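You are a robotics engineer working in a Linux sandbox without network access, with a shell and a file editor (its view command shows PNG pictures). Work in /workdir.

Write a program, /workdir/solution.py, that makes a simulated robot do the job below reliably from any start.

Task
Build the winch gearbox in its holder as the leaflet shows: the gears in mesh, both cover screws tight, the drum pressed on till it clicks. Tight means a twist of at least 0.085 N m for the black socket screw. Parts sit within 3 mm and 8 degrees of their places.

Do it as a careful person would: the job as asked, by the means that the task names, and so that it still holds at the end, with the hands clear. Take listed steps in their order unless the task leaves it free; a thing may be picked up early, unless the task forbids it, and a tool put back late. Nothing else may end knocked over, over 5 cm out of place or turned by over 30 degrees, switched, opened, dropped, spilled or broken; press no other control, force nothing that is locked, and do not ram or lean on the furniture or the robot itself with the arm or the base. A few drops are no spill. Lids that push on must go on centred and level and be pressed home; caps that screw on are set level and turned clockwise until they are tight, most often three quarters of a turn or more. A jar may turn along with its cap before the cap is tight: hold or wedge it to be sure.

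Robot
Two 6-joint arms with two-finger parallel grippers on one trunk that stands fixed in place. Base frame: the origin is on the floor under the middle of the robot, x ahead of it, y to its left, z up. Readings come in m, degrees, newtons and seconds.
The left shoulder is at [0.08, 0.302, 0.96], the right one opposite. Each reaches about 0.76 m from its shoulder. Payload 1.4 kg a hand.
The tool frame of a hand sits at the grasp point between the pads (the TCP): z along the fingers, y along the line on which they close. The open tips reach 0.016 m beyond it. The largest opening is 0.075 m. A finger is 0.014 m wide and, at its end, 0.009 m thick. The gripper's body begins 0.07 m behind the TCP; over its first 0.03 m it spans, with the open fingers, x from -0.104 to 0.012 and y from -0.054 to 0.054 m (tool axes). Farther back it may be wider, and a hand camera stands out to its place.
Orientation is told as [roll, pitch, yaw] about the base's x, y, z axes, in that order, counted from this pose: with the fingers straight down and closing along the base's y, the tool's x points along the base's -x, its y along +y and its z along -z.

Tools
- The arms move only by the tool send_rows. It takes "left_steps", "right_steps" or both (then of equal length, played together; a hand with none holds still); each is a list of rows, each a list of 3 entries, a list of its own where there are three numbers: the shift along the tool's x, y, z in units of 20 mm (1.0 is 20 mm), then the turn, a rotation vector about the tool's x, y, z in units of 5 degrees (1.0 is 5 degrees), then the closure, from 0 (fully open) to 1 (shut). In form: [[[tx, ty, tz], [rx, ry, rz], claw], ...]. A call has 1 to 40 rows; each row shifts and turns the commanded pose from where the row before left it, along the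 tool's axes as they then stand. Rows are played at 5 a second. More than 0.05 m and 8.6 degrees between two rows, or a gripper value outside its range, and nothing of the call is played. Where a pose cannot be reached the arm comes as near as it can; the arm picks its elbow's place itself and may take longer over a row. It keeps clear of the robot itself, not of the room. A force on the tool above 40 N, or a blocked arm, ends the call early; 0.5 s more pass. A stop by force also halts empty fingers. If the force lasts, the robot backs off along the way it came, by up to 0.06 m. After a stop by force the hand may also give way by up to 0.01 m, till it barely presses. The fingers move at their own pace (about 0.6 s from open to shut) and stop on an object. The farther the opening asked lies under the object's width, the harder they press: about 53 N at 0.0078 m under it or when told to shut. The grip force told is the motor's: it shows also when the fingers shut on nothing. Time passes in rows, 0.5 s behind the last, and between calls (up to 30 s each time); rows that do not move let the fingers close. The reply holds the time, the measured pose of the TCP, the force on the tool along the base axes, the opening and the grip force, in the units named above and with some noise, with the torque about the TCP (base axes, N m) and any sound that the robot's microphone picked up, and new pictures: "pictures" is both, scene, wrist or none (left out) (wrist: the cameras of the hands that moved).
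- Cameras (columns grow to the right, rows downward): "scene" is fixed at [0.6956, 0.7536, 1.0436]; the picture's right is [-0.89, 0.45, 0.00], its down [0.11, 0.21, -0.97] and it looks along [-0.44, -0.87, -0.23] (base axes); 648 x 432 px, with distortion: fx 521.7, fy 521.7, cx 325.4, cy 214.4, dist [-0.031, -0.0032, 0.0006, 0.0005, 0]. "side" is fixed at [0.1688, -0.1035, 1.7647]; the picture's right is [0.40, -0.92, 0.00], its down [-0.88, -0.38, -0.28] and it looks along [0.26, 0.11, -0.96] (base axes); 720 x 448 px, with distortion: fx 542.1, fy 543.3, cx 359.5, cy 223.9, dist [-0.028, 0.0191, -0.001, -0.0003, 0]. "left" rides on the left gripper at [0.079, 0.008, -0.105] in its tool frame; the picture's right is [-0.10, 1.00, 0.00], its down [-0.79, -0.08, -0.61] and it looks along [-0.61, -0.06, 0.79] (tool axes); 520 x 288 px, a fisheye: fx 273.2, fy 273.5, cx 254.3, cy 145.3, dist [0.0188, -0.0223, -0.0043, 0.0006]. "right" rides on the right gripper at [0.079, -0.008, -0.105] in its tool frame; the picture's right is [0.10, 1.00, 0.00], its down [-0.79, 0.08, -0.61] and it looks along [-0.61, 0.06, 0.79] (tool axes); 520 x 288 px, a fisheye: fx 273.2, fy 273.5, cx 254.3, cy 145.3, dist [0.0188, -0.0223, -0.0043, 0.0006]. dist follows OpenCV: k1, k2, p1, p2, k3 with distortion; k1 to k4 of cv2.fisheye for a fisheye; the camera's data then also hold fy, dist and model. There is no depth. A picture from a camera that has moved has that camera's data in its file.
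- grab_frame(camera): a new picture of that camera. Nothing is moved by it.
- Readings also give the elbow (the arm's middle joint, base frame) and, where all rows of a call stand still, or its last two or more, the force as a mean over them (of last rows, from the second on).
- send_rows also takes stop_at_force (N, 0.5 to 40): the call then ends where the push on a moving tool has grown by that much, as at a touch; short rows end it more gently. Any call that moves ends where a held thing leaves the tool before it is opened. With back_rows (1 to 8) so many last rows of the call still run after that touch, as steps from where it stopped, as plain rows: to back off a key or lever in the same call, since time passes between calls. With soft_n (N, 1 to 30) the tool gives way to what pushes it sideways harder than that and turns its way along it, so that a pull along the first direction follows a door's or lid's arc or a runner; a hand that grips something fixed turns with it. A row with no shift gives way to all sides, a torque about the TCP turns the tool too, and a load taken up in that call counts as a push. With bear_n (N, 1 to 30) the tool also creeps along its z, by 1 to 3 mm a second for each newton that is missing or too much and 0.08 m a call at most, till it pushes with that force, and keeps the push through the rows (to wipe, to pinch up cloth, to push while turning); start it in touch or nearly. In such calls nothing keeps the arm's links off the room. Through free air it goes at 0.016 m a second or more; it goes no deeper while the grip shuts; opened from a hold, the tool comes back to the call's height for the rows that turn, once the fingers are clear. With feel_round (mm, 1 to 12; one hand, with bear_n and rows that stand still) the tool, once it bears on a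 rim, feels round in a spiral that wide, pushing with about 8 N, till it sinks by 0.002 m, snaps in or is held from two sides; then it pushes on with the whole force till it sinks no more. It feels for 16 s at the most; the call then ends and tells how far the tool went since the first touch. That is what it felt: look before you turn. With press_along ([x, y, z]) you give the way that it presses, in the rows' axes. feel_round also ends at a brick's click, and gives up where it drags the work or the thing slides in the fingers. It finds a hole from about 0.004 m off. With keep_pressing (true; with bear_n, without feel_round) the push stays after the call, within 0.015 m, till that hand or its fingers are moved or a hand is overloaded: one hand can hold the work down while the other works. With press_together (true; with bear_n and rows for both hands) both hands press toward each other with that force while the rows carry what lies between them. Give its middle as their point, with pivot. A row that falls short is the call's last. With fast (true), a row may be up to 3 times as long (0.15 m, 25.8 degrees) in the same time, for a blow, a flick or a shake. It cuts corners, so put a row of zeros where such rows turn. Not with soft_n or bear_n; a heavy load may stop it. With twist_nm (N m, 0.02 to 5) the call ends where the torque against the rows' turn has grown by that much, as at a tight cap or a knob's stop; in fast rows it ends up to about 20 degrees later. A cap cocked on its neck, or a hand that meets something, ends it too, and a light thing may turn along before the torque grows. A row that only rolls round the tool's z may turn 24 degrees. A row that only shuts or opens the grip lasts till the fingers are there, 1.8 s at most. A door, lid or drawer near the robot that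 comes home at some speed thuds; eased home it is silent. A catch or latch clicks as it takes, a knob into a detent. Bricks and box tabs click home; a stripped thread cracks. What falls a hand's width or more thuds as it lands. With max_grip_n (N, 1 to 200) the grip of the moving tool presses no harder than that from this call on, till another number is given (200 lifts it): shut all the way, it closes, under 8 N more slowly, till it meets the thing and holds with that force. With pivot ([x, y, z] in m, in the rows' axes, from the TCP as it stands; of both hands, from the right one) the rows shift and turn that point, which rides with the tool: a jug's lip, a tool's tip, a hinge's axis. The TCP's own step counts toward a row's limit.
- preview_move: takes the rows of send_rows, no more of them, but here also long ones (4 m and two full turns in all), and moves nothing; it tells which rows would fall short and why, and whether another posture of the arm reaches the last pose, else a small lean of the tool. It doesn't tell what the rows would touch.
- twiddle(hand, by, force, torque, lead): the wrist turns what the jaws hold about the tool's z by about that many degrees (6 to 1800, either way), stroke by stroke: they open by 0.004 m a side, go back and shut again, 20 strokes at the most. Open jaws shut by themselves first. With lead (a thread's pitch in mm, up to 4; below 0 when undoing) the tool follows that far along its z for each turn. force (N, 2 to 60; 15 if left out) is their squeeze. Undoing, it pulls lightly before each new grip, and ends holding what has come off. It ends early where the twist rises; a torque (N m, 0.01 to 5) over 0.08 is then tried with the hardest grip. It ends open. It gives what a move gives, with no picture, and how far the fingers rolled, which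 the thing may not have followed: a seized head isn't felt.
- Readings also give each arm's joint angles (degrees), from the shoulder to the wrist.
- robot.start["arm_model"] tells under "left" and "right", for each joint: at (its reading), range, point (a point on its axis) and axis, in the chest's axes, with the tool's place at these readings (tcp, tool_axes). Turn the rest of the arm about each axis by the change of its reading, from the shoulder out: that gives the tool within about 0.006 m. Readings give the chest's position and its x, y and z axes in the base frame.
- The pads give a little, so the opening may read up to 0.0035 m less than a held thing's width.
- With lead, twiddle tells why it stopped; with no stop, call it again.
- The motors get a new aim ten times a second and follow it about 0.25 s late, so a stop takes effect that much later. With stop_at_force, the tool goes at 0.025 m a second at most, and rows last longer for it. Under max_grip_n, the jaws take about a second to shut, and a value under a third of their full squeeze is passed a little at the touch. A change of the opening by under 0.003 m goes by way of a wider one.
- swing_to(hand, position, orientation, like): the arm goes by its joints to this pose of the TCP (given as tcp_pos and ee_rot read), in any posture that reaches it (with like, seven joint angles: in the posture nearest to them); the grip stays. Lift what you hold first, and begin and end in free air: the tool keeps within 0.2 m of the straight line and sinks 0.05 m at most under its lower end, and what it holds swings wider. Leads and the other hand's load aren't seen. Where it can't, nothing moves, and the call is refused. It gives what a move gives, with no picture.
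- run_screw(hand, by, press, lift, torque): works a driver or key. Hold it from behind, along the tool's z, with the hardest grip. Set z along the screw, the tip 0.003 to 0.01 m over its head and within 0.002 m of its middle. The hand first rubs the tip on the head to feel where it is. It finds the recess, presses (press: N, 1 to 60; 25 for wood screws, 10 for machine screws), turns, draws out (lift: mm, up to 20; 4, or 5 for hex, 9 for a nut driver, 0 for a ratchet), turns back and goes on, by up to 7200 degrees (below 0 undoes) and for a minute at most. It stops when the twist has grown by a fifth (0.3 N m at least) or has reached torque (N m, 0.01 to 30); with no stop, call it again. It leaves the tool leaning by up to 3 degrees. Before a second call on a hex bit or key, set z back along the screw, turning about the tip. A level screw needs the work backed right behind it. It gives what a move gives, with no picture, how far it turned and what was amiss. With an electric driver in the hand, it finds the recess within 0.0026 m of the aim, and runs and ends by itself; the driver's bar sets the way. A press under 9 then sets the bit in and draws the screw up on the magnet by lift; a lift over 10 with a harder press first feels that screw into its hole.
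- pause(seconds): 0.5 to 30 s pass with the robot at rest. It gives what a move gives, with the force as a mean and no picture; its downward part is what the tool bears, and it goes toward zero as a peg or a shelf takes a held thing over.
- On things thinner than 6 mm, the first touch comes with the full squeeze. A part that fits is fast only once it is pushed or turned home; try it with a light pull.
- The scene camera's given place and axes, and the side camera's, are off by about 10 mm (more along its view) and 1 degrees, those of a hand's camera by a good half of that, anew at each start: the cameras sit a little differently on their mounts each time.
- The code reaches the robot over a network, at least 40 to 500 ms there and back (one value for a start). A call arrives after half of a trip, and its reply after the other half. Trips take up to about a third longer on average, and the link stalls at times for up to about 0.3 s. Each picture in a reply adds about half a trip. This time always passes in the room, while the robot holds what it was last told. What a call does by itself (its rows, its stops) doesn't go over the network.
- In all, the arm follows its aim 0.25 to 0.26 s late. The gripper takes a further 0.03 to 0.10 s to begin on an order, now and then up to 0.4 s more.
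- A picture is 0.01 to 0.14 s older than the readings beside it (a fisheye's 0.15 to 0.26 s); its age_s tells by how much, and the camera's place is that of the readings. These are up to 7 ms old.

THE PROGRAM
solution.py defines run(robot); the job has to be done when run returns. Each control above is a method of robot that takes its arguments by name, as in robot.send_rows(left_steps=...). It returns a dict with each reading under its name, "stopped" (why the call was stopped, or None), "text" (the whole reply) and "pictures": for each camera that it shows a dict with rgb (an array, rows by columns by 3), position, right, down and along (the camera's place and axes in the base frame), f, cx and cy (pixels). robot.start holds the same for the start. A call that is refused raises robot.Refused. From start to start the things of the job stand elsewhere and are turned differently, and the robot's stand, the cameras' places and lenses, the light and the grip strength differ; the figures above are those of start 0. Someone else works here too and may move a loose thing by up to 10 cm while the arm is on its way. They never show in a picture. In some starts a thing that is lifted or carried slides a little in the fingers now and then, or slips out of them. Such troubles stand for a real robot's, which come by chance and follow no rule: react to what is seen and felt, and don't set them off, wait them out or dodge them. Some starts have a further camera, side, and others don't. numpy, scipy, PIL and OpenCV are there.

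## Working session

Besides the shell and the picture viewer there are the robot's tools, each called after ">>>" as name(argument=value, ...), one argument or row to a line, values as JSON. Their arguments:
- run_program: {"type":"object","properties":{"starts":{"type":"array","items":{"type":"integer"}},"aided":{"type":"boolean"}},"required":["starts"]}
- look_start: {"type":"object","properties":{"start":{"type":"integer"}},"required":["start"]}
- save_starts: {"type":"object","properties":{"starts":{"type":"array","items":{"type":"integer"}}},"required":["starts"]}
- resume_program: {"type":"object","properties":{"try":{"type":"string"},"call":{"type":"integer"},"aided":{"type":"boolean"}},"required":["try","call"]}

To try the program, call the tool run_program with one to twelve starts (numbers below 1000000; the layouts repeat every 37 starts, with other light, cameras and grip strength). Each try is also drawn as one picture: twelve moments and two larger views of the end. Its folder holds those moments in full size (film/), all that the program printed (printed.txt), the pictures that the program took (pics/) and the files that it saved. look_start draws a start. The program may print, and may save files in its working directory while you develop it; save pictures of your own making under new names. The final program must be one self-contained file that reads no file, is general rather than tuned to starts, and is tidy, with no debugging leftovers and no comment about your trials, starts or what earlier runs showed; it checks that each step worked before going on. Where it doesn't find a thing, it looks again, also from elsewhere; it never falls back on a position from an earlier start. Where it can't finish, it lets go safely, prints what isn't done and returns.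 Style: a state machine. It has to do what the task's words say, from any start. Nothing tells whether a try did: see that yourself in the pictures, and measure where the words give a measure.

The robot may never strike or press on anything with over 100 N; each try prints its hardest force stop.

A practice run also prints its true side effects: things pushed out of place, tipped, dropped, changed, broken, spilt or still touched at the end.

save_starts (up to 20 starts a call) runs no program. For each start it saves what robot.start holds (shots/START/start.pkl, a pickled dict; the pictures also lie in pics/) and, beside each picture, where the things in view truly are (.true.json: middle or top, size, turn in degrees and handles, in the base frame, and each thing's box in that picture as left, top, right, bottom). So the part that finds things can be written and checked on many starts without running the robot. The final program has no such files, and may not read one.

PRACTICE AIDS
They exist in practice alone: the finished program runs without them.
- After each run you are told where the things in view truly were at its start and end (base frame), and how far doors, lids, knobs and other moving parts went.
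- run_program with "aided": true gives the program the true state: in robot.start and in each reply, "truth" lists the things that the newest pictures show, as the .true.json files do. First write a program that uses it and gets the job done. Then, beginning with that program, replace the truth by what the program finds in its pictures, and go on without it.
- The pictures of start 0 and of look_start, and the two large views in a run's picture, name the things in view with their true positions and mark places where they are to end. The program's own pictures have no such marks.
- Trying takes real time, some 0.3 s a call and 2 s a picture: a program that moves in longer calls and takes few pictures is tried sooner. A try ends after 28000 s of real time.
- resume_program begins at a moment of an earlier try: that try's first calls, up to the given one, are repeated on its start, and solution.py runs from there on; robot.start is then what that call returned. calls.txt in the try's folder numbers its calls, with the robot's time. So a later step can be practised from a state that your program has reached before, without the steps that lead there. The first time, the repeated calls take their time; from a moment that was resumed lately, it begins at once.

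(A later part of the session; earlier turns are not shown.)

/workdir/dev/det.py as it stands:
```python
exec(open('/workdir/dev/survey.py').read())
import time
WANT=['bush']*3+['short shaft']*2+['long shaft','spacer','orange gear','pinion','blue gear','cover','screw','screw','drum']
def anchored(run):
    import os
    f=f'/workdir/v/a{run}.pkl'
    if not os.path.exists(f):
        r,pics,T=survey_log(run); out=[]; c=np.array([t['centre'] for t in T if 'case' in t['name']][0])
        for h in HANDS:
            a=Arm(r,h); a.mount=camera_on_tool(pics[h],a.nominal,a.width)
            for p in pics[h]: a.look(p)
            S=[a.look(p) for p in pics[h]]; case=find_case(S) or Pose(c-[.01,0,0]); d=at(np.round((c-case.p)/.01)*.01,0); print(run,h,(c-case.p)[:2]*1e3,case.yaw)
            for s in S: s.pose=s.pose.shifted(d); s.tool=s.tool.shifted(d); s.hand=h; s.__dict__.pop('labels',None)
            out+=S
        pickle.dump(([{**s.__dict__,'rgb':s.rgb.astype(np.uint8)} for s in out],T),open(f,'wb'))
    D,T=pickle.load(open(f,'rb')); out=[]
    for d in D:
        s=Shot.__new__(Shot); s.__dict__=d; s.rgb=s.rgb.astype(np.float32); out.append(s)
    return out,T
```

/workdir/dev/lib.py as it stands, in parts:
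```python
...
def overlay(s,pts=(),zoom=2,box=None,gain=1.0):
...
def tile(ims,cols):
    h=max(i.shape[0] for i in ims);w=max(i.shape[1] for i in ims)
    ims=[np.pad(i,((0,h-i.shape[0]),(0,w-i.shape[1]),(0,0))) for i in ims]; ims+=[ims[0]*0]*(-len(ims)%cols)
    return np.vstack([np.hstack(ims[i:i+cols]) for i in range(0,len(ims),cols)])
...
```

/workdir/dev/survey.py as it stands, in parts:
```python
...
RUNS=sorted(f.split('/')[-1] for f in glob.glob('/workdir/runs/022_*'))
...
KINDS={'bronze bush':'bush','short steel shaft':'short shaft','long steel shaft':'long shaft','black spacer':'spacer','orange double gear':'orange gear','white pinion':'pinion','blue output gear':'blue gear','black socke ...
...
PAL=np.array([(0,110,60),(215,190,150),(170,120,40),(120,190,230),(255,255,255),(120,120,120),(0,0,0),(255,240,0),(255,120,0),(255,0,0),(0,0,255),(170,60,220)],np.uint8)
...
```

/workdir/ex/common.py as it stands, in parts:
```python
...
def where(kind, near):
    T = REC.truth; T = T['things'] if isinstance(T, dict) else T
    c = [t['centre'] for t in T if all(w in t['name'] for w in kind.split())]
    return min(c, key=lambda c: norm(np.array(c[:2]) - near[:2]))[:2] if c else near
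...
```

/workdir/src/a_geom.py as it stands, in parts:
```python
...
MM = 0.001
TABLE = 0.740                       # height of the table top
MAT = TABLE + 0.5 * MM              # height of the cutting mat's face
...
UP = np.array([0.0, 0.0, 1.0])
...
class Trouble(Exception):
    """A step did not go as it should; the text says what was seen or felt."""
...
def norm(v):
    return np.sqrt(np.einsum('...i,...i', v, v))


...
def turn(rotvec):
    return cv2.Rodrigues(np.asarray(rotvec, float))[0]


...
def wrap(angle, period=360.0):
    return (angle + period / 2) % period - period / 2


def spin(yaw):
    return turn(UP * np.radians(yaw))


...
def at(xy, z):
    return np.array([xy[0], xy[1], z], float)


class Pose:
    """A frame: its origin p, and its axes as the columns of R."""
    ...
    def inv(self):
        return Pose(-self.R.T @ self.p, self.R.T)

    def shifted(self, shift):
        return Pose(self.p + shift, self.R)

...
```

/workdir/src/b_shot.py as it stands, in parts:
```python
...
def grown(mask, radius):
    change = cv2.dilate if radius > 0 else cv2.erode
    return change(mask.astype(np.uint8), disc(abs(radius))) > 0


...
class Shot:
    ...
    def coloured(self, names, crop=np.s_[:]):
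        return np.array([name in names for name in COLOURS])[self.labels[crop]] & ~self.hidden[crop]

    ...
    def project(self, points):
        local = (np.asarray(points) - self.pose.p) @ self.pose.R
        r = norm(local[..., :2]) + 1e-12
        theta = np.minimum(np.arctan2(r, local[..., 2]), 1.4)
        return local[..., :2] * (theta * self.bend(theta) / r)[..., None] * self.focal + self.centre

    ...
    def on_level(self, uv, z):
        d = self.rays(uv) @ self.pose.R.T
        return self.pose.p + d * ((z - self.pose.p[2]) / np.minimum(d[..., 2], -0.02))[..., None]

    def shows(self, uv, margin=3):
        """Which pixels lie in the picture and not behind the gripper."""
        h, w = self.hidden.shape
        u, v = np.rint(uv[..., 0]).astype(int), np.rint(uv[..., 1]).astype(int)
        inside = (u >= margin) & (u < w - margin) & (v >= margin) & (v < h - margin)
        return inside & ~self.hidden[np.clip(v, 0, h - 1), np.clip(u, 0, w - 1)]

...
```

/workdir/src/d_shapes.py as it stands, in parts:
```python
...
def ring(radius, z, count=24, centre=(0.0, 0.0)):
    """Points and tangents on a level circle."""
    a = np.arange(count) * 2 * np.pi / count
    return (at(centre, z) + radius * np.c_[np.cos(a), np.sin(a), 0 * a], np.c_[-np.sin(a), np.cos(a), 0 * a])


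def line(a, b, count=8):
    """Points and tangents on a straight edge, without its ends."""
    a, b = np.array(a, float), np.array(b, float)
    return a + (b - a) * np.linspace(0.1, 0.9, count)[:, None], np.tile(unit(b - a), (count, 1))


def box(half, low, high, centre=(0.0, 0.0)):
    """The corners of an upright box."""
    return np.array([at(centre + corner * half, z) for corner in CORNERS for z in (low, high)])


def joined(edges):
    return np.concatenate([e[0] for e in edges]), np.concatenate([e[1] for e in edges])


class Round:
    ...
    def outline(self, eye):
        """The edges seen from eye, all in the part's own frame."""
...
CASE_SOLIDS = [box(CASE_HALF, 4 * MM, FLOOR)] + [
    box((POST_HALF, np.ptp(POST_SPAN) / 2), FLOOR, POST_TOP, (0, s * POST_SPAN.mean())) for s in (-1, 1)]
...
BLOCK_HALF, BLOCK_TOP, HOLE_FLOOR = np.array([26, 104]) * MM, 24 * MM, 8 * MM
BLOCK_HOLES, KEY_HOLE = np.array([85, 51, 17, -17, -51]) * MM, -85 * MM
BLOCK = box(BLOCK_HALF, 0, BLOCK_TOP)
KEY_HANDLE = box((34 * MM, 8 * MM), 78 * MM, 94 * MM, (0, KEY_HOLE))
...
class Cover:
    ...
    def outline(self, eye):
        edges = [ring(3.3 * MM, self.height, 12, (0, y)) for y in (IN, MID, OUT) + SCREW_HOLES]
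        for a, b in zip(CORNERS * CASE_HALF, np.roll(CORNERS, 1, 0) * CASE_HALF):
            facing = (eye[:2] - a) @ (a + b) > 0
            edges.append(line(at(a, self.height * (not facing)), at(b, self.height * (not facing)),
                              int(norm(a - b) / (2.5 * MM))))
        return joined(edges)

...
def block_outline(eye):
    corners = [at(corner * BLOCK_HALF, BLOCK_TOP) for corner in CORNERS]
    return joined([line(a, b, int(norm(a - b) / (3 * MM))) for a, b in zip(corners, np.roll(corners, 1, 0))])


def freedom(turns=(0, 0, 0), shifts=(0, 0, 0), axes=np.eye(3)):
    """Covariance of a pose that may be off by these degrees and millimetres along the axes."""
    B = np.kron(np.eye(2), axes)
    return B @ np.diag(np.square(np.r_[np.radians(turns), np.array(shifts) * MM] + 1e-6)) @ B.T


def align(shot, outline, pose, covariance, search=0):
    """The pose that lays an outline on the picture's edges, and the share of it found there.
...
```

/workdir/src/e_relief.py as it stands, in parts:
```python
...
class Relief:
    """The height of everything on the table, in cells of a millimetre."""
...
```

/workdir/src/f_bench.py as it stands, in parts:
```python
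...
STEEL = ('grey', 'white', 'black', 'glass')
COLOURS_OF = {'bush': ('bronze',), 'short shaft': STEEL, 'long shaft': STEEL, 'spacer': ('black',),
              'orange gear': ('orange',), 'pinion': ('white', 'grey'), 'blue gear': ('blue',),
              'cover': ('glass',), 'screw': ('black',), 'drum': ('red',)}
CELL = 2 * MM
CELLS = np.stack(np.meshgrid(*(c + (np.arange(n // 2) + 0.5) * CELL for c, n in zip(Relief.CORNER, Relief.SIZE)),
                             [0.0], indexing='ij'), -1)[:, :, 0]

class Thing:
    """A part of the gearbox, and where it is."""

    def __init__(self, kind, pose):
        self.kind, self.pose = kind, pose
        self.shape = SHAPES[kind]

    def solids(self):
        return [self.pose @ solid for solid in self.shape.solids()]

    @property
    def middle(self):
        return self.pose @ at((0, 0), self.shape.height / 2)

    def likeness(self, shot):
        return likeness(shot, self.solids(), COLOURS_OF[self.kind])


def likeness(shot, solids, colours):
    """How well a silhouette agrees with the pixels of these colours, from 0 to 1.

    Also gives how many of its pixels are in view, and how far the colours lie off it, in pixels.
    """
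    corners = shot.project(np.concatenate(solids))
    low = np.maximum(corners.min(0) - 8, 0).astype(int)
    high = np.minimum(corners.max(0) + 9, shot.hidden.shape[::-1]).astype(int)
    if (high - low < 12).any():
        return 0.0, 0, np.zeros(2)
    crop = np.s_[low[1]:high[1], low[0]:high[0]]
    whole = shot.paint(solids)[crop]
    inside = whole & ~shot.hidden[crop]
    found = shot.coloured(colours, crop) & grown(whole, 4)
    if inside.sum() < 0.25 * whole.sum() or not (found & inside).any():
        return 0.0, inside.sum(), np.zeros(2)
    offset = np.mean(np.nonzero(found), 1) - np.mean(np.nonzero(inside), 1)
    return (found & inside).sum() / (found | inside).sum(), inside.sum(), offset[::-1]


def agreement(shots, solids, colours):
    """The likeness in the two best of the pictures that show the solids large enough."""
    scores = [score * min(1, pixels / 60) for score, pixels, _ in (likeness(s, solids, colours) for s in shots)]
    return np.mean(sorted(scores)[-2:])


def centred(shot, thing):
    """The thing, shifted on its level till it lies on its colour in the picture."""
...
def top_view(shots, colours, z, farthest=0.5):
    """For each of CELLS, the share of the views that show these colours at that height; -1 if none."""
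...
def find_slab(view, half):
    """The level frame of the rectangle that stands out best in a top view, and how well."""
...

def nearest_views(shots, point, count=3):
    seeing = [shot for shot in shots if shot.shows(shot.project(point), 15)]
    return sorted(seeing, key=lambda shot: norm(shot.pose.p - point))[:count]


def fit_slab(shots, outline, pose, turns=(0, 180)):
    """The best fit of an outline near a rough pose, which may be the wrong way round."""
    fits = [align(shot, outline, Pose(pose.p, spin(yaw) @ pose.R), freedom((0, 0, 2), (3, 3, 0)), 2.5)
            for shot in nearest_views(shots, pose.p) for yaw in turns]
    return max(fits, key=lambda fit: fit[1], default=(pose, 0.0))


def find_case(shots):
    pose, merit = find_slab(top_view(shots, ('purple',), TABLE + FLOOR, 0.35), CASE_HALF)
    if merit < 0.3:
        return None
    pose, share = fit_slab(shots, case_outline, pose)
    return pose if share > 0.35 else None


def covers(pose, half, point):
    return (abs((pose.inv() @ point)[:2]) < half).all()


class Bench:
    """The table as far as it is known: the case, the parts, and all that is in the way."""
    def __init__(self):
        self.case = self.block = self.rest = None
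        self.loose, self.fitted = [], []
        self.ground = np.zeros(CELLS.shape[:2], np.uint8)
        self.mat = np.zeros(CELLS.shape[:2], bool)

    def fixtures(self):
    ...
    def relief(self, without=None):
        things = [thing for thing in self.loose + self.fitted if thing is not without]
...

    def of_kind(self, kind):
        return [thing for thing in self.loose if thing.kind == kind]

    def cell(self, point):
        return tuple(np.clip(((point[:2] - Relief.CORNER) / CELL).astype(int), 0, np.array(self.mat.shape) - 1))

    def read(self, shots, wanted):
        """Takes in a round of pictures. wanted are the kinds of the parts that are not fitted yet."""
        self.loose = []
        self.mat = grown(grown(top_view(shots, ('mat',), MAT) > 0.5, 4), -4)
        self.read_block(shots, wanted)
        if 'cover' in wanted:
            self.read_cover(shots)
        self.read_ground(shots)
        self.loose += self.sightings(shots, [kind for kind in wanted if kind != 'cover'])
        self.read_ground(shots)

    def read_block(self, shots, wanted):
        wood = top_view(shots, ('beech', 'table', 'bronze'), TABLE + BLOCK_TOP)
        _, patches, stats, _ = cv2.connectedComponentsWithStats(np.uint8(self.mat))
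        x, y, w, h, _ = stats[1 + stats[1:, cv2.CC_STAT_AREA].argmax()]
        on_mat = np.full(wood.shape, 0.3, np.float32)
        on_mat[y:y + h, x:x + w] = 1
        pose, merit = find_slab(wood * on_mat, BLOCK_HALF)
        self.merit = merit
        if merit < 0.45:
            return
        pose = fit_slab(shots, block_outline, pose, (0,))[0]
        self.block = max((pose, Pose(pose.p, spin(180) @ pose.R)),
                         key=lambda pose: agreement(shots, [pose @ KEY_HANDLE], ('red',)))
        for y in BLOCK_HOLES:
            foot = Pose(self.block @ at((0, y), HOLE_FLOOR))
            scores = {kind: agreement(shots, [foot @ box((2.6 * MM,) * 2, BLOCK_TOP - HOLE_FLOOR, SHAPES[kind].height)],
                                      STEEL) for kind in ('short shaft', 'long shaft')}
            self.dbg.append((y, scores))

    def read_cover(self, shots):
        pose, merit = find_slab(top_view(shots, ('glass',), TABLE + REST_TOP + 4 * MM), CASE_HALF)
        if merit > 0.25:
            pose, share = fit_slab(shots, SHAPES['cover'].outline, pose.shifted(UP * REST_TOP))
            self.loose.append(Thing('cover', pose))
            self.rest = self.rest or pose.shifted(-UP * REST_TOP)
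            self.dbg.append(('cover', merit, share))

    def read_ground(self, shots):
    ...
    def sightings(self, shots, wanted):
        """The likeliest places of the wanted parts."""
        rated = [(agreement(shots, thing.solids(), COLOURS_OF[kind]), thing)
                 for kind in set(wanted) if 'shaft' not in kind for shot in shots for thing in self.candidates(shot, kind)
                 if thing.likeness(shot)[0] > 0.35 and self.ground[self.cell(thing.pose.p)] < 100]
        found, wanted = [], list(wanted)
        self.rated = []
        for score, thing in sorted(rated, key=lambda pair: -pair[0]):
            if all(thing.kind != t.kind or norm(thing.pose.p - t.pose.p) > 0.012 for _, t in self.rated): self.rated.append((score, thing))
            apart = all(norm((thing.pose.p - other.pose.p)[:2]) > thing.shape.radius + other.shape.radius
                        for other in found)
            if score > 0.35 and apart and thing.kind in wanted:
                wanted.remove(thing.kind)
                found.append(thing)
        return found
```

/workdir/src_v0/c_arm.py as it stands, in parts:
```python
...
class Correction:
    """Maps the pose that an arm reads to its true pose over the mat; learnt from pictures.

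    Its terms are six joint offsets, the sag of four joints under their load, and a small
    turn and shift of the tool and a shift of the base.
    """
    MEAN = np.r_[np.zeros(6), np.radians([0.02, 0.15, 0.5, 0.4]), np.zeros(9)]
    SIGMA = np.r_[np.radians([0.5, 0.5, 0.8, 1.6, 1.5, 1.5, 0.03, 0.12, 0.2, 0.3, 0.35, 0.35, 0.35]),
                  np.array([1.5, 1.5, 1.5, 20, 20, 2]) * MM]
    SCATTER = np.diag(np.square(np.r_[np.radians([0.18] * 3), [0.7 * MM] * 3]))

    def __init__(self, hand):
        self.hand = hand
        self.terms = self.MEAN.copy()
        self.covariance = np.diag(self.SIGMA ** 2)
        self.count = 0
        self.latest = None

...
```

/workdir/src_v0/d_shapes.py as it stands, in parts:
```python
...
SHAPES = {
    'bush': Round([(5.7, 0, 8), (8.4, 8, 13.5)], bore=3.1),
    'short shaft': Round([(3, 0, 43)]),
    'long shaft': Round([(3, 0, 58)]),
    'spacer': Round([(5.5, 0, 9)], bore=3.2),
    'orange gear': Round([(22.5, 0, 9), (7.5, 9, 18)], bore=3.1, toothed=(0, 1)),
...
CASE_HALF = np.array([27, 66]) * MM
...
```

View /tmp/a.png

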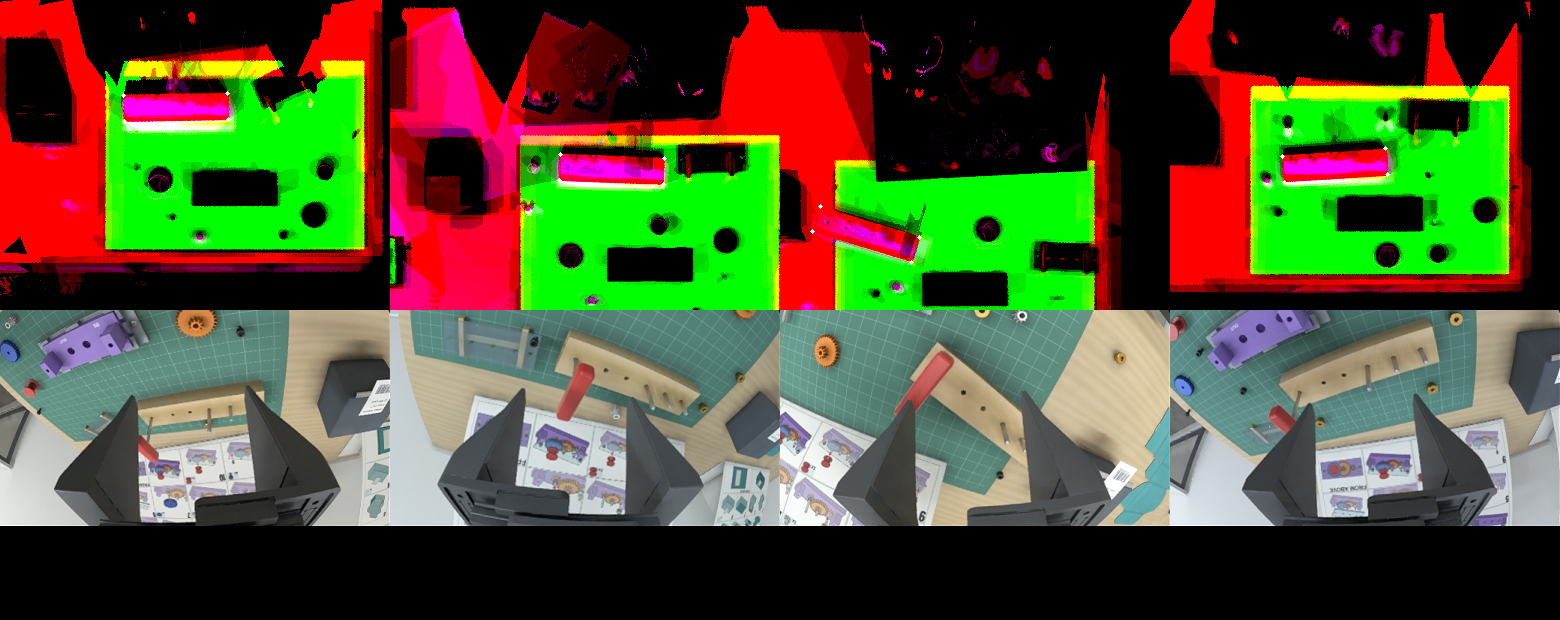

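```bash
cd /workdir; python3 - <<'EOF'
s=open('src/f_bench.py').read()
a=s.index('    def read_block'); b=s.index('    def read_cover')
s=s[:a]+'''    def read_block(self, shots):
        """The block is found by the red key that stands at one of its ends."""
        key = find_slab(top_view(shots, ('red',), TABLE + KEY_HANDLE[:, 2].mean()), KEY_HANDLE.max(0)[:2] - (0, KEY_HOLE))[0]
        guesses = [key @ Pose([0, 0, 0], spin(yaw + half)) @ Pose([0, -KEY_HOLE, 0])
                   for yaw in (-6, -3, 0, 3, 6) for half in (0, 180)]
        fits = [fit_slab(shots, block_outline, guess, (0,)) for guess in guesses + [self.block] if guess]
        pose, share = max(fits, key=lambda fit: fit[1] + agreement(shots, [fit[0] @ BLOCK], WOOD))
        self.merit = share, agreement(shots, [pose @ BLOCK], WOOD)
        if share > 0.25:
            self.block = pose

    def shafts_in_block(self, shots):
        """A rating for each length of shaft in each hole of the block."""
        for y in BLOCK_HOLES:
            things = [Thing(kind, Pose(self.block @ at((0, y), HOLE_FLOOR))) for kind in ('short shaft', 'long shaft')]
            scores = [agreement(shots, [t.pose @ box((2.6 * MM,) * 2, BLOCK_TOP - HOLE_FLOOR, t.shape.height)], STEEL)
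                      for t in things]
            for thing, score in zip(things, scores):
                if max(scores) > 0.08:
                    yield 0.6 + 2 * score - sum(scores) / 1.5, thing

'''+s[b:]
s=s.replace("self.read_block(shots, wanted)","self.read_block(shots)")
s=s.replace("STEEL = ","WOOD = ('beech', 'table', 'bronze')\nSTEEL = ")
s=s.replace('''        found, wanted = [], list(wanted)
''','''        if self.block:
            rated += self.shafts_in_block(shots)
        found, wanted = [], list(wanted)
''').replace("            self.dbg.append(('cover', merit, share))\n","")
s=s.replace('''def fit_slab(shots, outline, pose, turns=(0, 180)):
    """The best fit of an outline near a rough pose, which may be the wrong way round."""
    fits = [align(shot, outline, Pose(pose.p, spin(yaw) @ pose.R), freedom((0, 0, 2), (3, 3, 0)), 2.5)
            for shot in nearest_views(shots, pose.p) for yaw in turns]
    return max(fits, key=lambda fit: fit[1], default=(pose, 0.0))
''','''def fit_slab(shots, outline, pose, turns=(0, 180)):
    """The best fit of an outline near a rough pose, which may be the wrong way round."""
    fits = []
    for yaw in turns:
        fit, shares = Pose(pose.p, spin(yaw) @ pose.R), [0.0]
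        for k, shot in enumerate(nearest_views(shots, pose @ outline(UP)[0])):
            fit, share = align(shot, outline, fit, freedom((0, 0, 2), (3, 3, 0)), 0 if k else 2.5)
            shares.append(share)
        fits.append((fit, np.mean(shares[1:] or shares)))
    return max(fits, key=lambda fit: fit[1])
''')
s=s.replace('''def nearest_views(shots, point, count=3):
    seeing = [shot for shot in shots if shot.shows(shot.project(point), 15)]
    return sorted(seeing, key=lambda shot: norm(shot.pose.p - point))[:count]
''','''def nearest_views(shots, points):
    """The two pictures that show the points best."""
    rated = [(shot.shows(shot.project(points)).mean(), norm(shot.pose.p - points.mean(0)), shot) for shot in shots]
    return [shot for share, _, shot in sorted(rated, key=lambda r: r[1] / (r[0] ** 2 + 1e-6))[:2] if share > 0.5]
''')
s=s.replace('''    return pose if share > 0.35 else None''','''    filled = max(likeness(shot, [pose @ solid for solid in CASE_SOLIDS], ('purple',))[0] for shot in shots)
    print('case',round(merit,2),round(share,2),round(filled,2))
    return pose if share > 0.3 and filled > 0.7 else None''')
open('src/f_bench.py','w').write(s)
s=open('src/d_shapes.py').read()
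s=s.replace('''    return joined([line(a, b, int(norm(a - b) / (3 * MM))) for a, b in zip(corners, np.roll(corners, 1, 0))])''','''    edges = [line(a, b, int(norm(a - b) / (4 * MM))) for a, b in zip(corners, np.roll(corners, 1, 0))]
    return joined(edges + [ring(3.3 * MM, BLOCK_TOP, 12, (0, y)) for y in BLOCK_HOLES])''')
open('src/d_shapes.py','w').write(s)
s=open('src/c_arm.py').read()
s=s.replace("np.radians([0.18] * 3), [0.7 * MM] * 3","np.radians([0.28] * 3), [1.0 * MM] * 3")
open('src/c_arm.py','w').write(s)
s=open('dev/det.py').read()
s=s.replace("d=at(np.round((c-case.p)/.01)*.01,0);","d=at(np.round((c-case.p)/.01)*.01,0); d[1]*=abs(d[1])<.025;")
open('dev/det.py','w').write(s)
EOF
rm v/a022_start25.pkl
cat > /tmp/t.py <<'EOF'
exec(open('/workdir/dev/det.py').read())
ims=[];cr=[]
for run in RUNS:
    S,T=anchored(run); t0=time.time(); B=Bench(); B.case=find_case(S); B.read(S,WANT)
    tt=lambda k:[t for t in T if k in t['name']]
    o=f'{run[9:]} {time.time()-t0:.0f}s {np.round(B.merit,2)}'
    for n,p in (('parts block',B.block),('gearbox cover',B.rest)):
        for t in tt(n)[:1]: o+=f' {n[-5:]} {np.round((p.p-t["centre"])[:2]*1e3,1)} {wrap(p.yaw-t["yaw"]-90):.1f}' if p else f' NO {n}'
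    for th in B.loose:
        d,t=min(((norm((th.middle-t['centre'])[:2]),t) for t in T if 'centre' in t),key=lambda x:x[0])
        if th.kind!='cover' and (KINDS.get(t['name'])!=th.kind or d>.006):
            o+=f' | {th.kind} is {t["name"][-12:]} {d*1e3:.0f} {[round(r[0],2) for r in B.rated if r[1] is th]}'
            s=nearest_views(S,th.middle[None])[0]; c=s.project(th.middle); cr.append(overlay(s,[(th.pose@th.shape.outline(th.pose.inv()@s.pose.p)[0][::3],(255,255,0))],zoom=3,box=(c[0]-25,c[1]-25,c[0]+25,c[1]+25)))
    for k in set(WANT):
        if len(B.of_kind(k))<WANT.count(k): o+=' MISSING '+k
    print(o)
    h=B.relief().layers[1][::-2,::-2]; ims.append(np.dstack([np.clip(h.astype(float)**.5*16,0,255)]*3).astype(np.uint8)+np.uint8(B.mat[::-1,::-1,None]*(h[...,None]==0)*[0,60,0]))
sv('/tmp/a.png',cv2.resize(tile([i[:400] for i in ims],4),None,fx=.55,fy=.55,interpolation=cv2.INTER_AREA)); sv('/tmp/b.png',tile(cr,8))
EOF
python3 /tmp/t.py | cut -c1-330
```

```text
case 0.84 0.87 0.96
13 11s [0.73 0.96] block [0.2 0.1] -0.1 cover [ 0.1 -0.4] 0.4 | pinion is ddress label 49 [np.float64(0.71)] | spacer is t inner wall 16 [np.float64(0.54)] | screw is gearbox case 179 [np.float64(0.44)]
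case 0.72 0.87 0.96
17 11s [0.8  0.96] block [0.3 0.1] 0.3 cover [-0.3 -0.2] -0.0 | spacer is t inner wall 46 [np.float64(0.54)]
case 0.73 0.88 0.96
18 11s [0.61 0.97] block [-0.2 -1. ] -0.0 cover [0.1 0.3] 0.6 | pinion is black spacer 103 [np.float64(0.71)]
case 0.77 0.65 0.98
21 11s [0.7  0.95] block [ 0.3 -0.3] -0.3 cover [-0.1  0.4] -0.0
case 0.78 0.75 0.98
23 12s [0.72 0.95] block [ 0.6 -0.3] -0.1 cover [-0.4  0.2] 0.4 | spacer is socket screw 1 [np.float64(0.68)] | screw is white pinion 159 [np.float64(0.51)]
case 0.68 0.86 0.96
022_start25 left [-0.1999 -0.2149] 0.07945418750501965
case 0.72 0.31 0.68
022_start25 right [10.  0.] -0.0
case 0.65 0.55 0.91
25 13s [0.76 0.79] block [ 0.2 -0.4] -0.2 cover [4.5 0.8] -179.3 | blue gear is  output gear 14 [np.float64(0.91)] | orange gear is  double gear 10 [np.float64(0.77)] | long shaft is  parts block 51 [np.float64(0.74)] | screw is socket screw 10 [np.float64(0.54)] | spacer is socket screw 219 [np.float64(0.52)] MISSING short shaf
case 0.81 0.87 0.97
27 15s [0.71 0.95] block [0.3 0.1] -0.2 cover [-1.1 -0.6] -1.9
case 0.77 0.83 0.97
30 12s [0.73 0.95] block [-0.1 -0.7] 0.1 cover [-0.2  0.1] -0.3
case 0.85 0.9 0.98
35 14s [0.67 0.91] block [0.3 0.9] 0.2 cover [0.  0.4] -0.5 | long shaft is  steel shaft 1 [np.float64(0.86)] | short shaft is dled hex key 36 [np.float64(0.72)] | pinion is earbox cover 190 [np.float64(0.72)]
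case 0.76 0.91 0.97
4 13s [0.77 0.95] block [ 0.  -0.1] -0.3 cover [0.4 0. ] 0.4
case 0.81 0.86 0.98
7 14s [0.73 0.96] block [0.1 0.5] -0.4 cover [-0.3 -0.8] 0.1
case 0.82 0.84 0.97
9 13s [0.79 0.93] block [0.5 0.6] -0.5 cover [ 0.4 -0. ] 0.4
```

```bash
cd /workdir; python3 - <<'EOF'
s=open('src/f_bench.py').read()
a=s.index('    def read(self'); b=s.index('    def read_block')
s=s[:a]+'''    def read(self, shots, wanted):
        """Takes in a round of pictures. wanted are the kinds of the parts that are not fitted yet."""
        self.read_ground(shots)
        self.read_block(shots)
        self.loose = self.sight_cover(shots) if 'cover' in wanted else []
        self.loose += self.sightings(shots, wanted)

'''+s[b:]
a=s.index('    def read_cover')
s=s[:a]+'''    def sight_cover(self, shots):
        """The cover, on its rest or flat on the table."""
        found = []
        for z in (REST_TOP, 0) if self.rest else (REST_TOP,):
            pose, merit = find_slab(top_view(shots, ('glass',), TABLE + z + 4 * MM), CASE_HALF)
            if merit > 0.3:
                found.append(fit_slab(shots, SHAPES['cover'].outline, pose.shifted(UP * z)))
        if not found:
            return []
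        pose = max(found, key=lambda fit: fit[1])[0]
        if pose.p[2] > TABLE + REST_TOP / 2:
            self.rest = pose.shifted(-UP * REST_TOP)
        return [Thing('cover', pose)]

    def read_ground(self, shots):
        """Maps the mat, the bare table, and the height of the large things that stand on it.

        Dark things count as boxes; white ones, like the leaflet, rise away from the robot.
        """
        teal, wood, dark, white = (top_view(shots, colours, MAT) for colours in
                                   (('mat',), ('table', 'beech'), ('grey', 'black'), ('white',)))
        _, patches, stats, _ = cv2.connectedComponentsWithStats(np.uint8(grown(grown(teal > 0.5, -2), 4)))
        if len(stats) < 2:
            raise Trouble('the cutting mat is not in view')
        self.mat = grown(patches == 1 + stats[1:, cv2.CC_STAT_AREA].argmax(), -2)
        self.bare = self.mat | (wood > 0.3)
        near, right = np.percentile(CELLS[self.bare][:, :2], 0.3, axis=0)
        other = (teal >= 0) & (teal + wood < 0.12) & (CELLS[..., 0] > near + 0.015) & (CELLS[..., 1] > right + 0.015)
        boxes = grown(grown(other & (dark > 0.5), -9), 9)
        _, patches = cv2.connectedComponents(np.uint8(grown(grown(other & ~boxes, -7), 7)))
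        slopes = (np.bincount(patches.ravel(), white.ravel() > 0.6) * CELL ** 2 > 0.003)[patches] & (patches > 0)
        depth = np.zeros(slopes.shape)
        for k in range(1, len(depth)):
            depth[k] = np.where(slopes[k] | ((teal[k] < 0) & (depth[k - 1] > 0)), depth[k - 1] + CELL, 0)
        heights = np.maximum(np.where(depth > 0, 1.45 * depth + 8 * MM, 0), grown(boxes, 13) * 0.08)
        self.ground = np.minimum(heights / MM, 255).astype(np.uint8)

    def floor_at(self, point):
        """The height on which a part stands at this point; None where none is to be expected."""
        for cover in self.of_kind('cover'):
            if covers(cover.pose, CASE_HALF - 2 * MM, point):
                return cover.pose.p[2] + cover.shape.height
        if covers(self.case, HOLDER.max(0)[:2], point) or (self.block and covers(self.block, BLOCK_HALF, point)):
            return None
        return TABLE

    def on_table(self, thing):
        """Whether the thing has bare table around it, or stands on the cover."""
        around = ring(thing.shape.radius + 9 * MM, 0, 24, thing.middle)[0]
        return thing.pose.p[2] > TABLE + 5 * MM or self.bare[cell_of(around)].mean() > 0.45

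    def blobs(self, shots, kind):
        """Places for a thing of this kind under the blobs of its colour, each with its nearest picture."""
        shape, found = SHAPES[kind], []
        floors = {TABLE} | {cover.pose.p[2] + cover.shape.height for cover in self.of_kind('cover')}
        for shot in shots:
            mask = grown(grown(shot.coloured(COLOURS_OF[kind]), 1), -1)
            _, _, stats, centres = cv2.connectedComponentsWithStats(np.uint8(mask))
            for z in floors:
                feet = shot.on_level(centres[1:], z + shape.height / 2) - UP * shape.height / 2
                away = norm(feet - shot.pose.p)
                size = stats[1:, cv2.CC_STAT_AREA] * (away / shot.focal[0]) ** 2
                size /= shape.radius * (1.8 * shape.radius + shape.height)
                for k in np.nonzero((away < 0.42) & (size > 0.25) & (size < 2.5))[0]:
                    thing = Thing(kind, Pose(at(feet[k], z)))
                    if self.floor_at(thing.pose.p) == z and self.on_table(thing):
                        found.append((away[k] / min(size[k], 0.7), thing, shot))
        kept = []
        for _, thing, shot in sorted(found, key=lambda blob: blob[0]):
            if sum(norm(thing.pose.p - other.pose.p) < 6 * MM for other, _ in kept) < 2:
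                kept.append((thing, shot))
        return kept

    def sightings(self, shots, wanted):
        """The likeliest places of the wanted parts."""
        rated = list(self.shafts_in_block(shots)) if self.block else []
        for kind in sorted(set(wanted) - {'cover'}):
            for thing, shot in self.blobs(shots, kind):
                for bearing in thing.bearings():
                    guess = centred(shot, bearing)
                    if guess.likeness(shot)[0] > 0.35:
                        score = agreement(shots, guess.solids(), COLOURS_OF[kind])
                        rated.append((score - 0.06 * guess.lying, guess))
        found, wanted = [], list(wanted)
        self.rated = rated
        for score, thing in sorted(rated, key=lambda pair: -pair[0]):
            apart = all(norm((thing.middle - other.middle)[:2]) > thing.shape.radius + other.shape.radius
                        for other in found)
            if score > 0.35 and apart and thing.kind in wanted:
                wanted.remove(thing.kind)
                found.append(thing)
        return found


'''
s=s.replace('''    def cell(self, point):
        return tuple(np.clip(((point[:2] - Relief.CORNER) / CELL).astype(int), 0, np.array(self.mat.shape) - 1))

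''','')
s=s.replace('''class Thing:''','''def cell_of(points):
    return tuple(np.clip(((points[..., :2] - Relief.CORNER) / CELL).astype(int), 0, np.array(CELLS.shape[:2]) - 1).T)


class Thing:''')
s=s.replace('''    def likeness(self, shot):''','''    @property
    def lying(self):
        return self.pose.R[2, 2] < 0.7

    def bearings(self):
        """Itself, and the ways in which it could lie on its side at the same place."""
        things = [self]
        if self.kind == 'screw':
            for yaw in range(0, 360, 30):
                R = spin(yaw) @ turn([0, np.radians(75), 0])
                things.append(Thing(self.kind, Pose(self.pose.p + UP * 4.7 * MM - R[:, 2] * self.shape.height / 2, R)))
        return things

    def likeness(self, shot):''')
s=s.replace("        self.mat = np.zeros(CELLS.shape[:2], bool)\n","        self.mat = self.bare = np.zeros(CELLS.shape[:2], bool)\n")
s=s.replace("    print('case',round(merit,2),round(share,2),round(filled,2))\n","").replace("share > 0.3 and filled > 0.7","share > 0.5 and filled > 0.8")
open('src/f_bench.py','w').write(s)
s=open('/tmp/t.py').read()
s=s.replace("for run in RUNS:","for run in [r for r in RUNS if '25' not in r]:").replace("or d>.006)","or d>.006 or th.lying)").replace("{th.kind} is","{th.kind} {th.lying*'lying'} is").replace("th.lying*","int(th.lying)*").replace("round(r[0],2)","round(float(r[0]),2)")
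open('/tmp/t.py','w').write(s)
EOF
python3 /tmp/t.py | cut -c1-330
```

```text
13 13s [0.73 0.96] block [0.2 0.1] -0.1 cover [ 0.1 -0.4] 0.4 | pinion  is ddress label 49 [0.71] | screw lying is socket screw 1 [0.5]
17 12s [0.8  0.96] block [0.3 0.1] 0.3 cover [-0.3 -0.2] -0.0
18 11s [0.61 0.97] block [-0.2 -1. ] -0.0 cover [0.1 0.3] 0.6 | pinion  is black spacer 103 [0.71]
21 12s [0.7  0.95] block [ 0.3 -0.3] -0.3 cover [-0.1  0.4] -0.0
23 13s [0.72 0.95] block [ 0.6 -0.3] -0.1 cover [-0.4  0.2] 0.4 | spacer  is socket screw 1 [0.68] | screw lying is socket screw 9 [0.52] | screw lying is black spacer 3 [0.52]
27 13s [0.71 0.95] block [0.3 0.1] -0.2 cover [-1.1 -0.6] -1.9
30 14s [0.73 0.95] block [-0.1 -0.7] 0.1 cover [-0.2  0.1] -0.3
35 13s [0.67 0.91] block [0.3 0.9] 0.2 cover [0.  0.4] -0.5 | long shaft  is  steel shaft 1 [0.86] | short shaft  is dled hex key 36 [0.72] | pinion  is earbox cover 190 [0.72]
4 13s [0.77 0.95] block [ 0.  -0.1] -0.3 cover [0.4 0. ] 0.4
7 13s [0.73 0.96] block [0.1 0.5] -0.4 cover [-0.3 -0.8] 0.1 | screw lying is black spacer 2 [0.57] | spacer  is socket screw 11 [0.48]
9 13s [0.79 0.93] block [0.5 0.6] -0.5 cover [ 0.4 -0. ] 0.4
```

```bash
cd /workdir; cat > /tmp/u.py <<'EOF'
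exec(open('/workdir/dev/det.py').read())
rows=[]
for n,names in ((23,('spacer','screw')),(7,('spacer','screw')),(35,('pinion',)),(18,('pinion',))):
    S,T=anchored(f'022_start{n}'); cr=[]
    for t in T:
        if any(k in t['name'] for k in names):
            c=np.array(t['centre']); print(n,t['name'],c)
            for s in nearest_views(S,c[None]):
                u=np.rint(s.project(c)).astype(int); box=(u[0]-18,u[1]-18,u[0]+18,u[1]+18); im=overlay(s,zoom=3,box=box)
                lb=cv2.warpAffine(PAL[s.labels],np.array([[3,0,-box[0]*3+1],[0,3,-box[1]*3+1]],float),(108,108),flags=cv2.INTER_NEAREST); cr.append(np.vstack([im,lb]))
    rows+=cr
sv('/tmp/b.png',tile(rows,9))
for n in (13,18,35):
    S,T=anchored(f'022_start{n}'); B=Bench(); B.case=find_case(S); B.read(S,WANT); print([(round(float(s),2),t.pose.p[:2].round(3)) for s,t in sorted(B.rated,key=lambda r:-r[0]) if t.kind=='pinion'][:6])
EOF
python3 /tmp/u.py
```

```text
23 black spacer [0.428 0.198 0.744]
23 black socket screw [ 0.605 -0.066  0.748]
23 black socket screw [0.528 0.196 0.744]
7 black spacer [ 0.368 -0.024  0.744]
7 black socket screw [0.221 0.204 0.748]
7 black socket screw [0.522 0.131 0.748]
35 white pinion [0.272 0.227 0.749]
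18 white pinion [ 0.388 -0.146  0.749]Traceback (most recent call last):
  File "/tmp/u.py", line 14, in <module>
    S,T=anchored(f'022_start{n}'); B=Bench(); B.case=find_case(S); B.read(S,WANT); print([(round(float(s),2),t.pose.p[:2].round(3)) for s,t in sorted(B.rated,key=lambda r:-r[0]) if t.kind=='pinion'][:6])
                                                                   ~~~~~~^^^^^^^^
  File "src", line 1057, in read
  File "src", line 1155, in sightings
  File "src", line 1074, in shafts_in_block
TypeError: 'tuple' object is not callable
```

View /tmp/b.png

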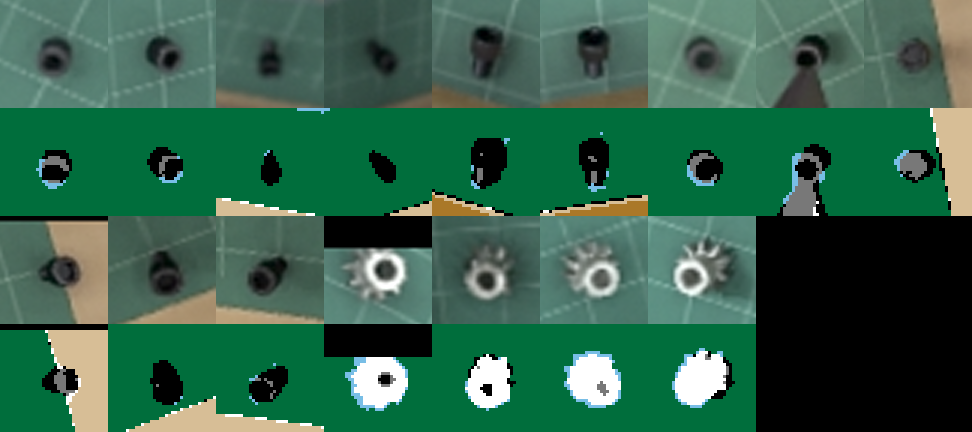

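```bash
cd /workdir; python3 - <<'EOF'
s=open('src/f_bench.py').read()
s=s.replace('''    found = shot.coloured(colours, crop) & grown(whole, 4)
    if inside.sum() < 0.25 * whole.sum() or not (found & inside).any():
        return 0.0, inside.sum(), np.zeros(2)
    offset = np.mean(np.nonzero(found), 1) - np.mean(np.nonzero(inside), 1)
    return (found & inside).sum() / (found | inside).sum(), inside.sum(), offset[::-1]
''','''    own = shot.coloured(colours, crop) & grown(whole, 4)
    if inside.sum() < 0.25 * whole.sum() or not (own & inside).any():
        return 0.0, inside.sum(), np.zeros(2)
    found = own | (inside & shot.coloured(STEEL, crop))
    offset = np.mean(np.nonzero(found), 1) - np.mean(np.nonzero(inside), 1)
    score = (found & inside).sum() / (found | inside).sum() * min(1, 1.6 * own[inside].mean())
    return score, inside.sum(), offset[::-1]
''')
s=s.replace("'spacer': ('black',)","'spacer': DARK").replace("'screw': ('black',)","'screw': DARK").replace("STEEL = ","DARK = ('black', 'grey')\nSTEEL = ").replace("(('mat',), ('table', 'beech'), ('grey', 'black'), ('white',))","(('mat',), ('table', 'beech'), DARK, ('white',))").replace("'pinion': ('white', 'grey')","'pinion': ('white',)")
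open('src/f_bench.py','w').write(s)
s=open('/tmp/t.py').read()
s=s.replace("    print(o)\n","    print(o); print('     ',{k:[round(float(r[0]),2) for r in B.rated if r[1] in B.of_kind(k)] for k in ('bush','spacer','screw','pinion')})\n").replace("; sv('/tmp/b.png',tile(cr,8))","; cr and sv('/tmp/b.png',tile(cr,8))")
open('/tmp/t.py','w').write(s)
EOF
python3 /tmp/t.py | cut -c1-330
```

```text
13 17s [0.73 0.99] block [0.2 0.1] -0.1 cover [ 0.1 -0.4] 0.4 | short shaft  is d winch drum 137 [0.61] | screw lying is socket screw 1 [0.6] | short shaft  is ddress label 57 [0.45]
      {'bush': [0.69, 0.7, 0.71], 'spacer': [0.7], 'screw': [0.78, 0.6], 'pinion': [0.85]}
17 15s [0.8  0.98] block [0.3 0.1] 0.3 cover [-0.3 -0.2] -0.0
      {'bush': [0.76, 0.75, 0.68], 'spacer': [0.62], 'screw': [0.76, 0.73], 'pinion': [0.88]}
18 14s [0.61 0.98] block [-0.2 -1. ] -0.0 cover [0.1 0.3] 0.6 | screw  is black spacer 2 [0.81] | spacer  is socket screw 5 [0.47] | short shaft  is socket screw 113 [0.45]
      {'bush': [0.72, 0.74, 0.44], 'spacer': [0.47], 'screw': [0.73, 0.81], 'pinion': [0.77]}
21 13s [0.7  0.98] block [ 0.3 -0.3] -0.3 cover [-0.1  0.4] -0.0 | pinion  is cover rest 28 [0.62] | short shaft  is cover rest 47 [0.39]
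      {'bush': [0.63, 0.49, 0.53], 'spacer': [0.58], 'screw': [0.55, 0.56], 'pinion': [0.62]}
23 15s [0.72 0.98] block [ 0.6 -0.3] -0.1 cover [-0.4  0.2] 0.4 | spacer  is socket screw 1 [0.77] | screw  is black spacer 2 [0.69] | short shaft  is  steel shaft 89 [0.57] | screw lying is socket screw 9 [0.48] | short shaft  is white pinion 13 [0.36]
      {'bush': [0.72, 0.71, 0.58], 'spacer': [0.77], 'screw': [0.69, 0.48], 'pinion': [0.88]}
27 17s [0.71 0.97] block [0.3 0.1] -0.2 cover [-1.1 -0.6] -1.9 | screw lying is black spacer 3 [0.75] | short shaft  is earbox cover 115 [0.56] | spacer  is label feeder 80 [0.54]
      {'bush': [0.66, 0.8, 0.75], 'spacer': [0.54], 'screw': [0.98, 0.75], 'pinion': [0.66]}
30 17s [0.73 0.98] block [-0.1 -0.7] 0.1 cover [-0.2  0.1] -0.3 | screw  is black spacer 3 [0.61] | short shaft  is earbox cover 58 [0.44] | spacer  is socket screw 3 [0.37]
      {'bush': [0.68, 0.72, 0.63], 'spacer': [0.37], 'screw': [0.61, 0.6], 'pinion': [0.8]}
35 18s [0.67 0.97] block [0.3 0.9] 0.2 cover [0.  0.4] -0.5 | long shaft  is  steel shaft 1 [0.87] | short shaft  is earbox cover 172 [0.49]
      {'bush': [0.72, 0.61, 0.66], 'spacer': [0.51], 'screw': [0.71, 0.62], 'pinion': [0.77]}
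4 17s [0.77 0.98] block [ 0.  -0.1] -0.3 cover [0.4 0. ] 0.4 | screw  is black spacer 3 [0.7] | spacer  is white pinion 158 [0.5] | short shaft  is bronze bush 45 [0.39]
      {'bush': [0.77, 0.57, 0.63], 'spacer': [0.5], 'screw': [0.7, 0.69], 'pinion': [0.83]}
7 18s [0.73 0.99] block [0.1 0.5] -0.4 cover [-0.3 -0.8] 0.1 | screw lying is black spacer 3 [0.8] | spacer  is socket screw 4 [0.6] | short shaft  is  output gear 192 [0.46]
      {'bush': [0.67, 0.72, 0.73], 'spacer': [0.6], 'screw': [0.75, 0.8], 'pinion': [0.88]}
9 17s [0.79 0.98] block [0.5 0.6] -0.5 cover [ 0.4 -0. ] 0.4 | short shaft  is  steel shaft 48 [0.56] | short shaft  is earbox cover 27 [0.42]
      {'bush': [0.75, 0.76, 0.64], 'spacer': [0.74], 'screw': [0.8, 0.82], 'pinion': [0.75]}
```

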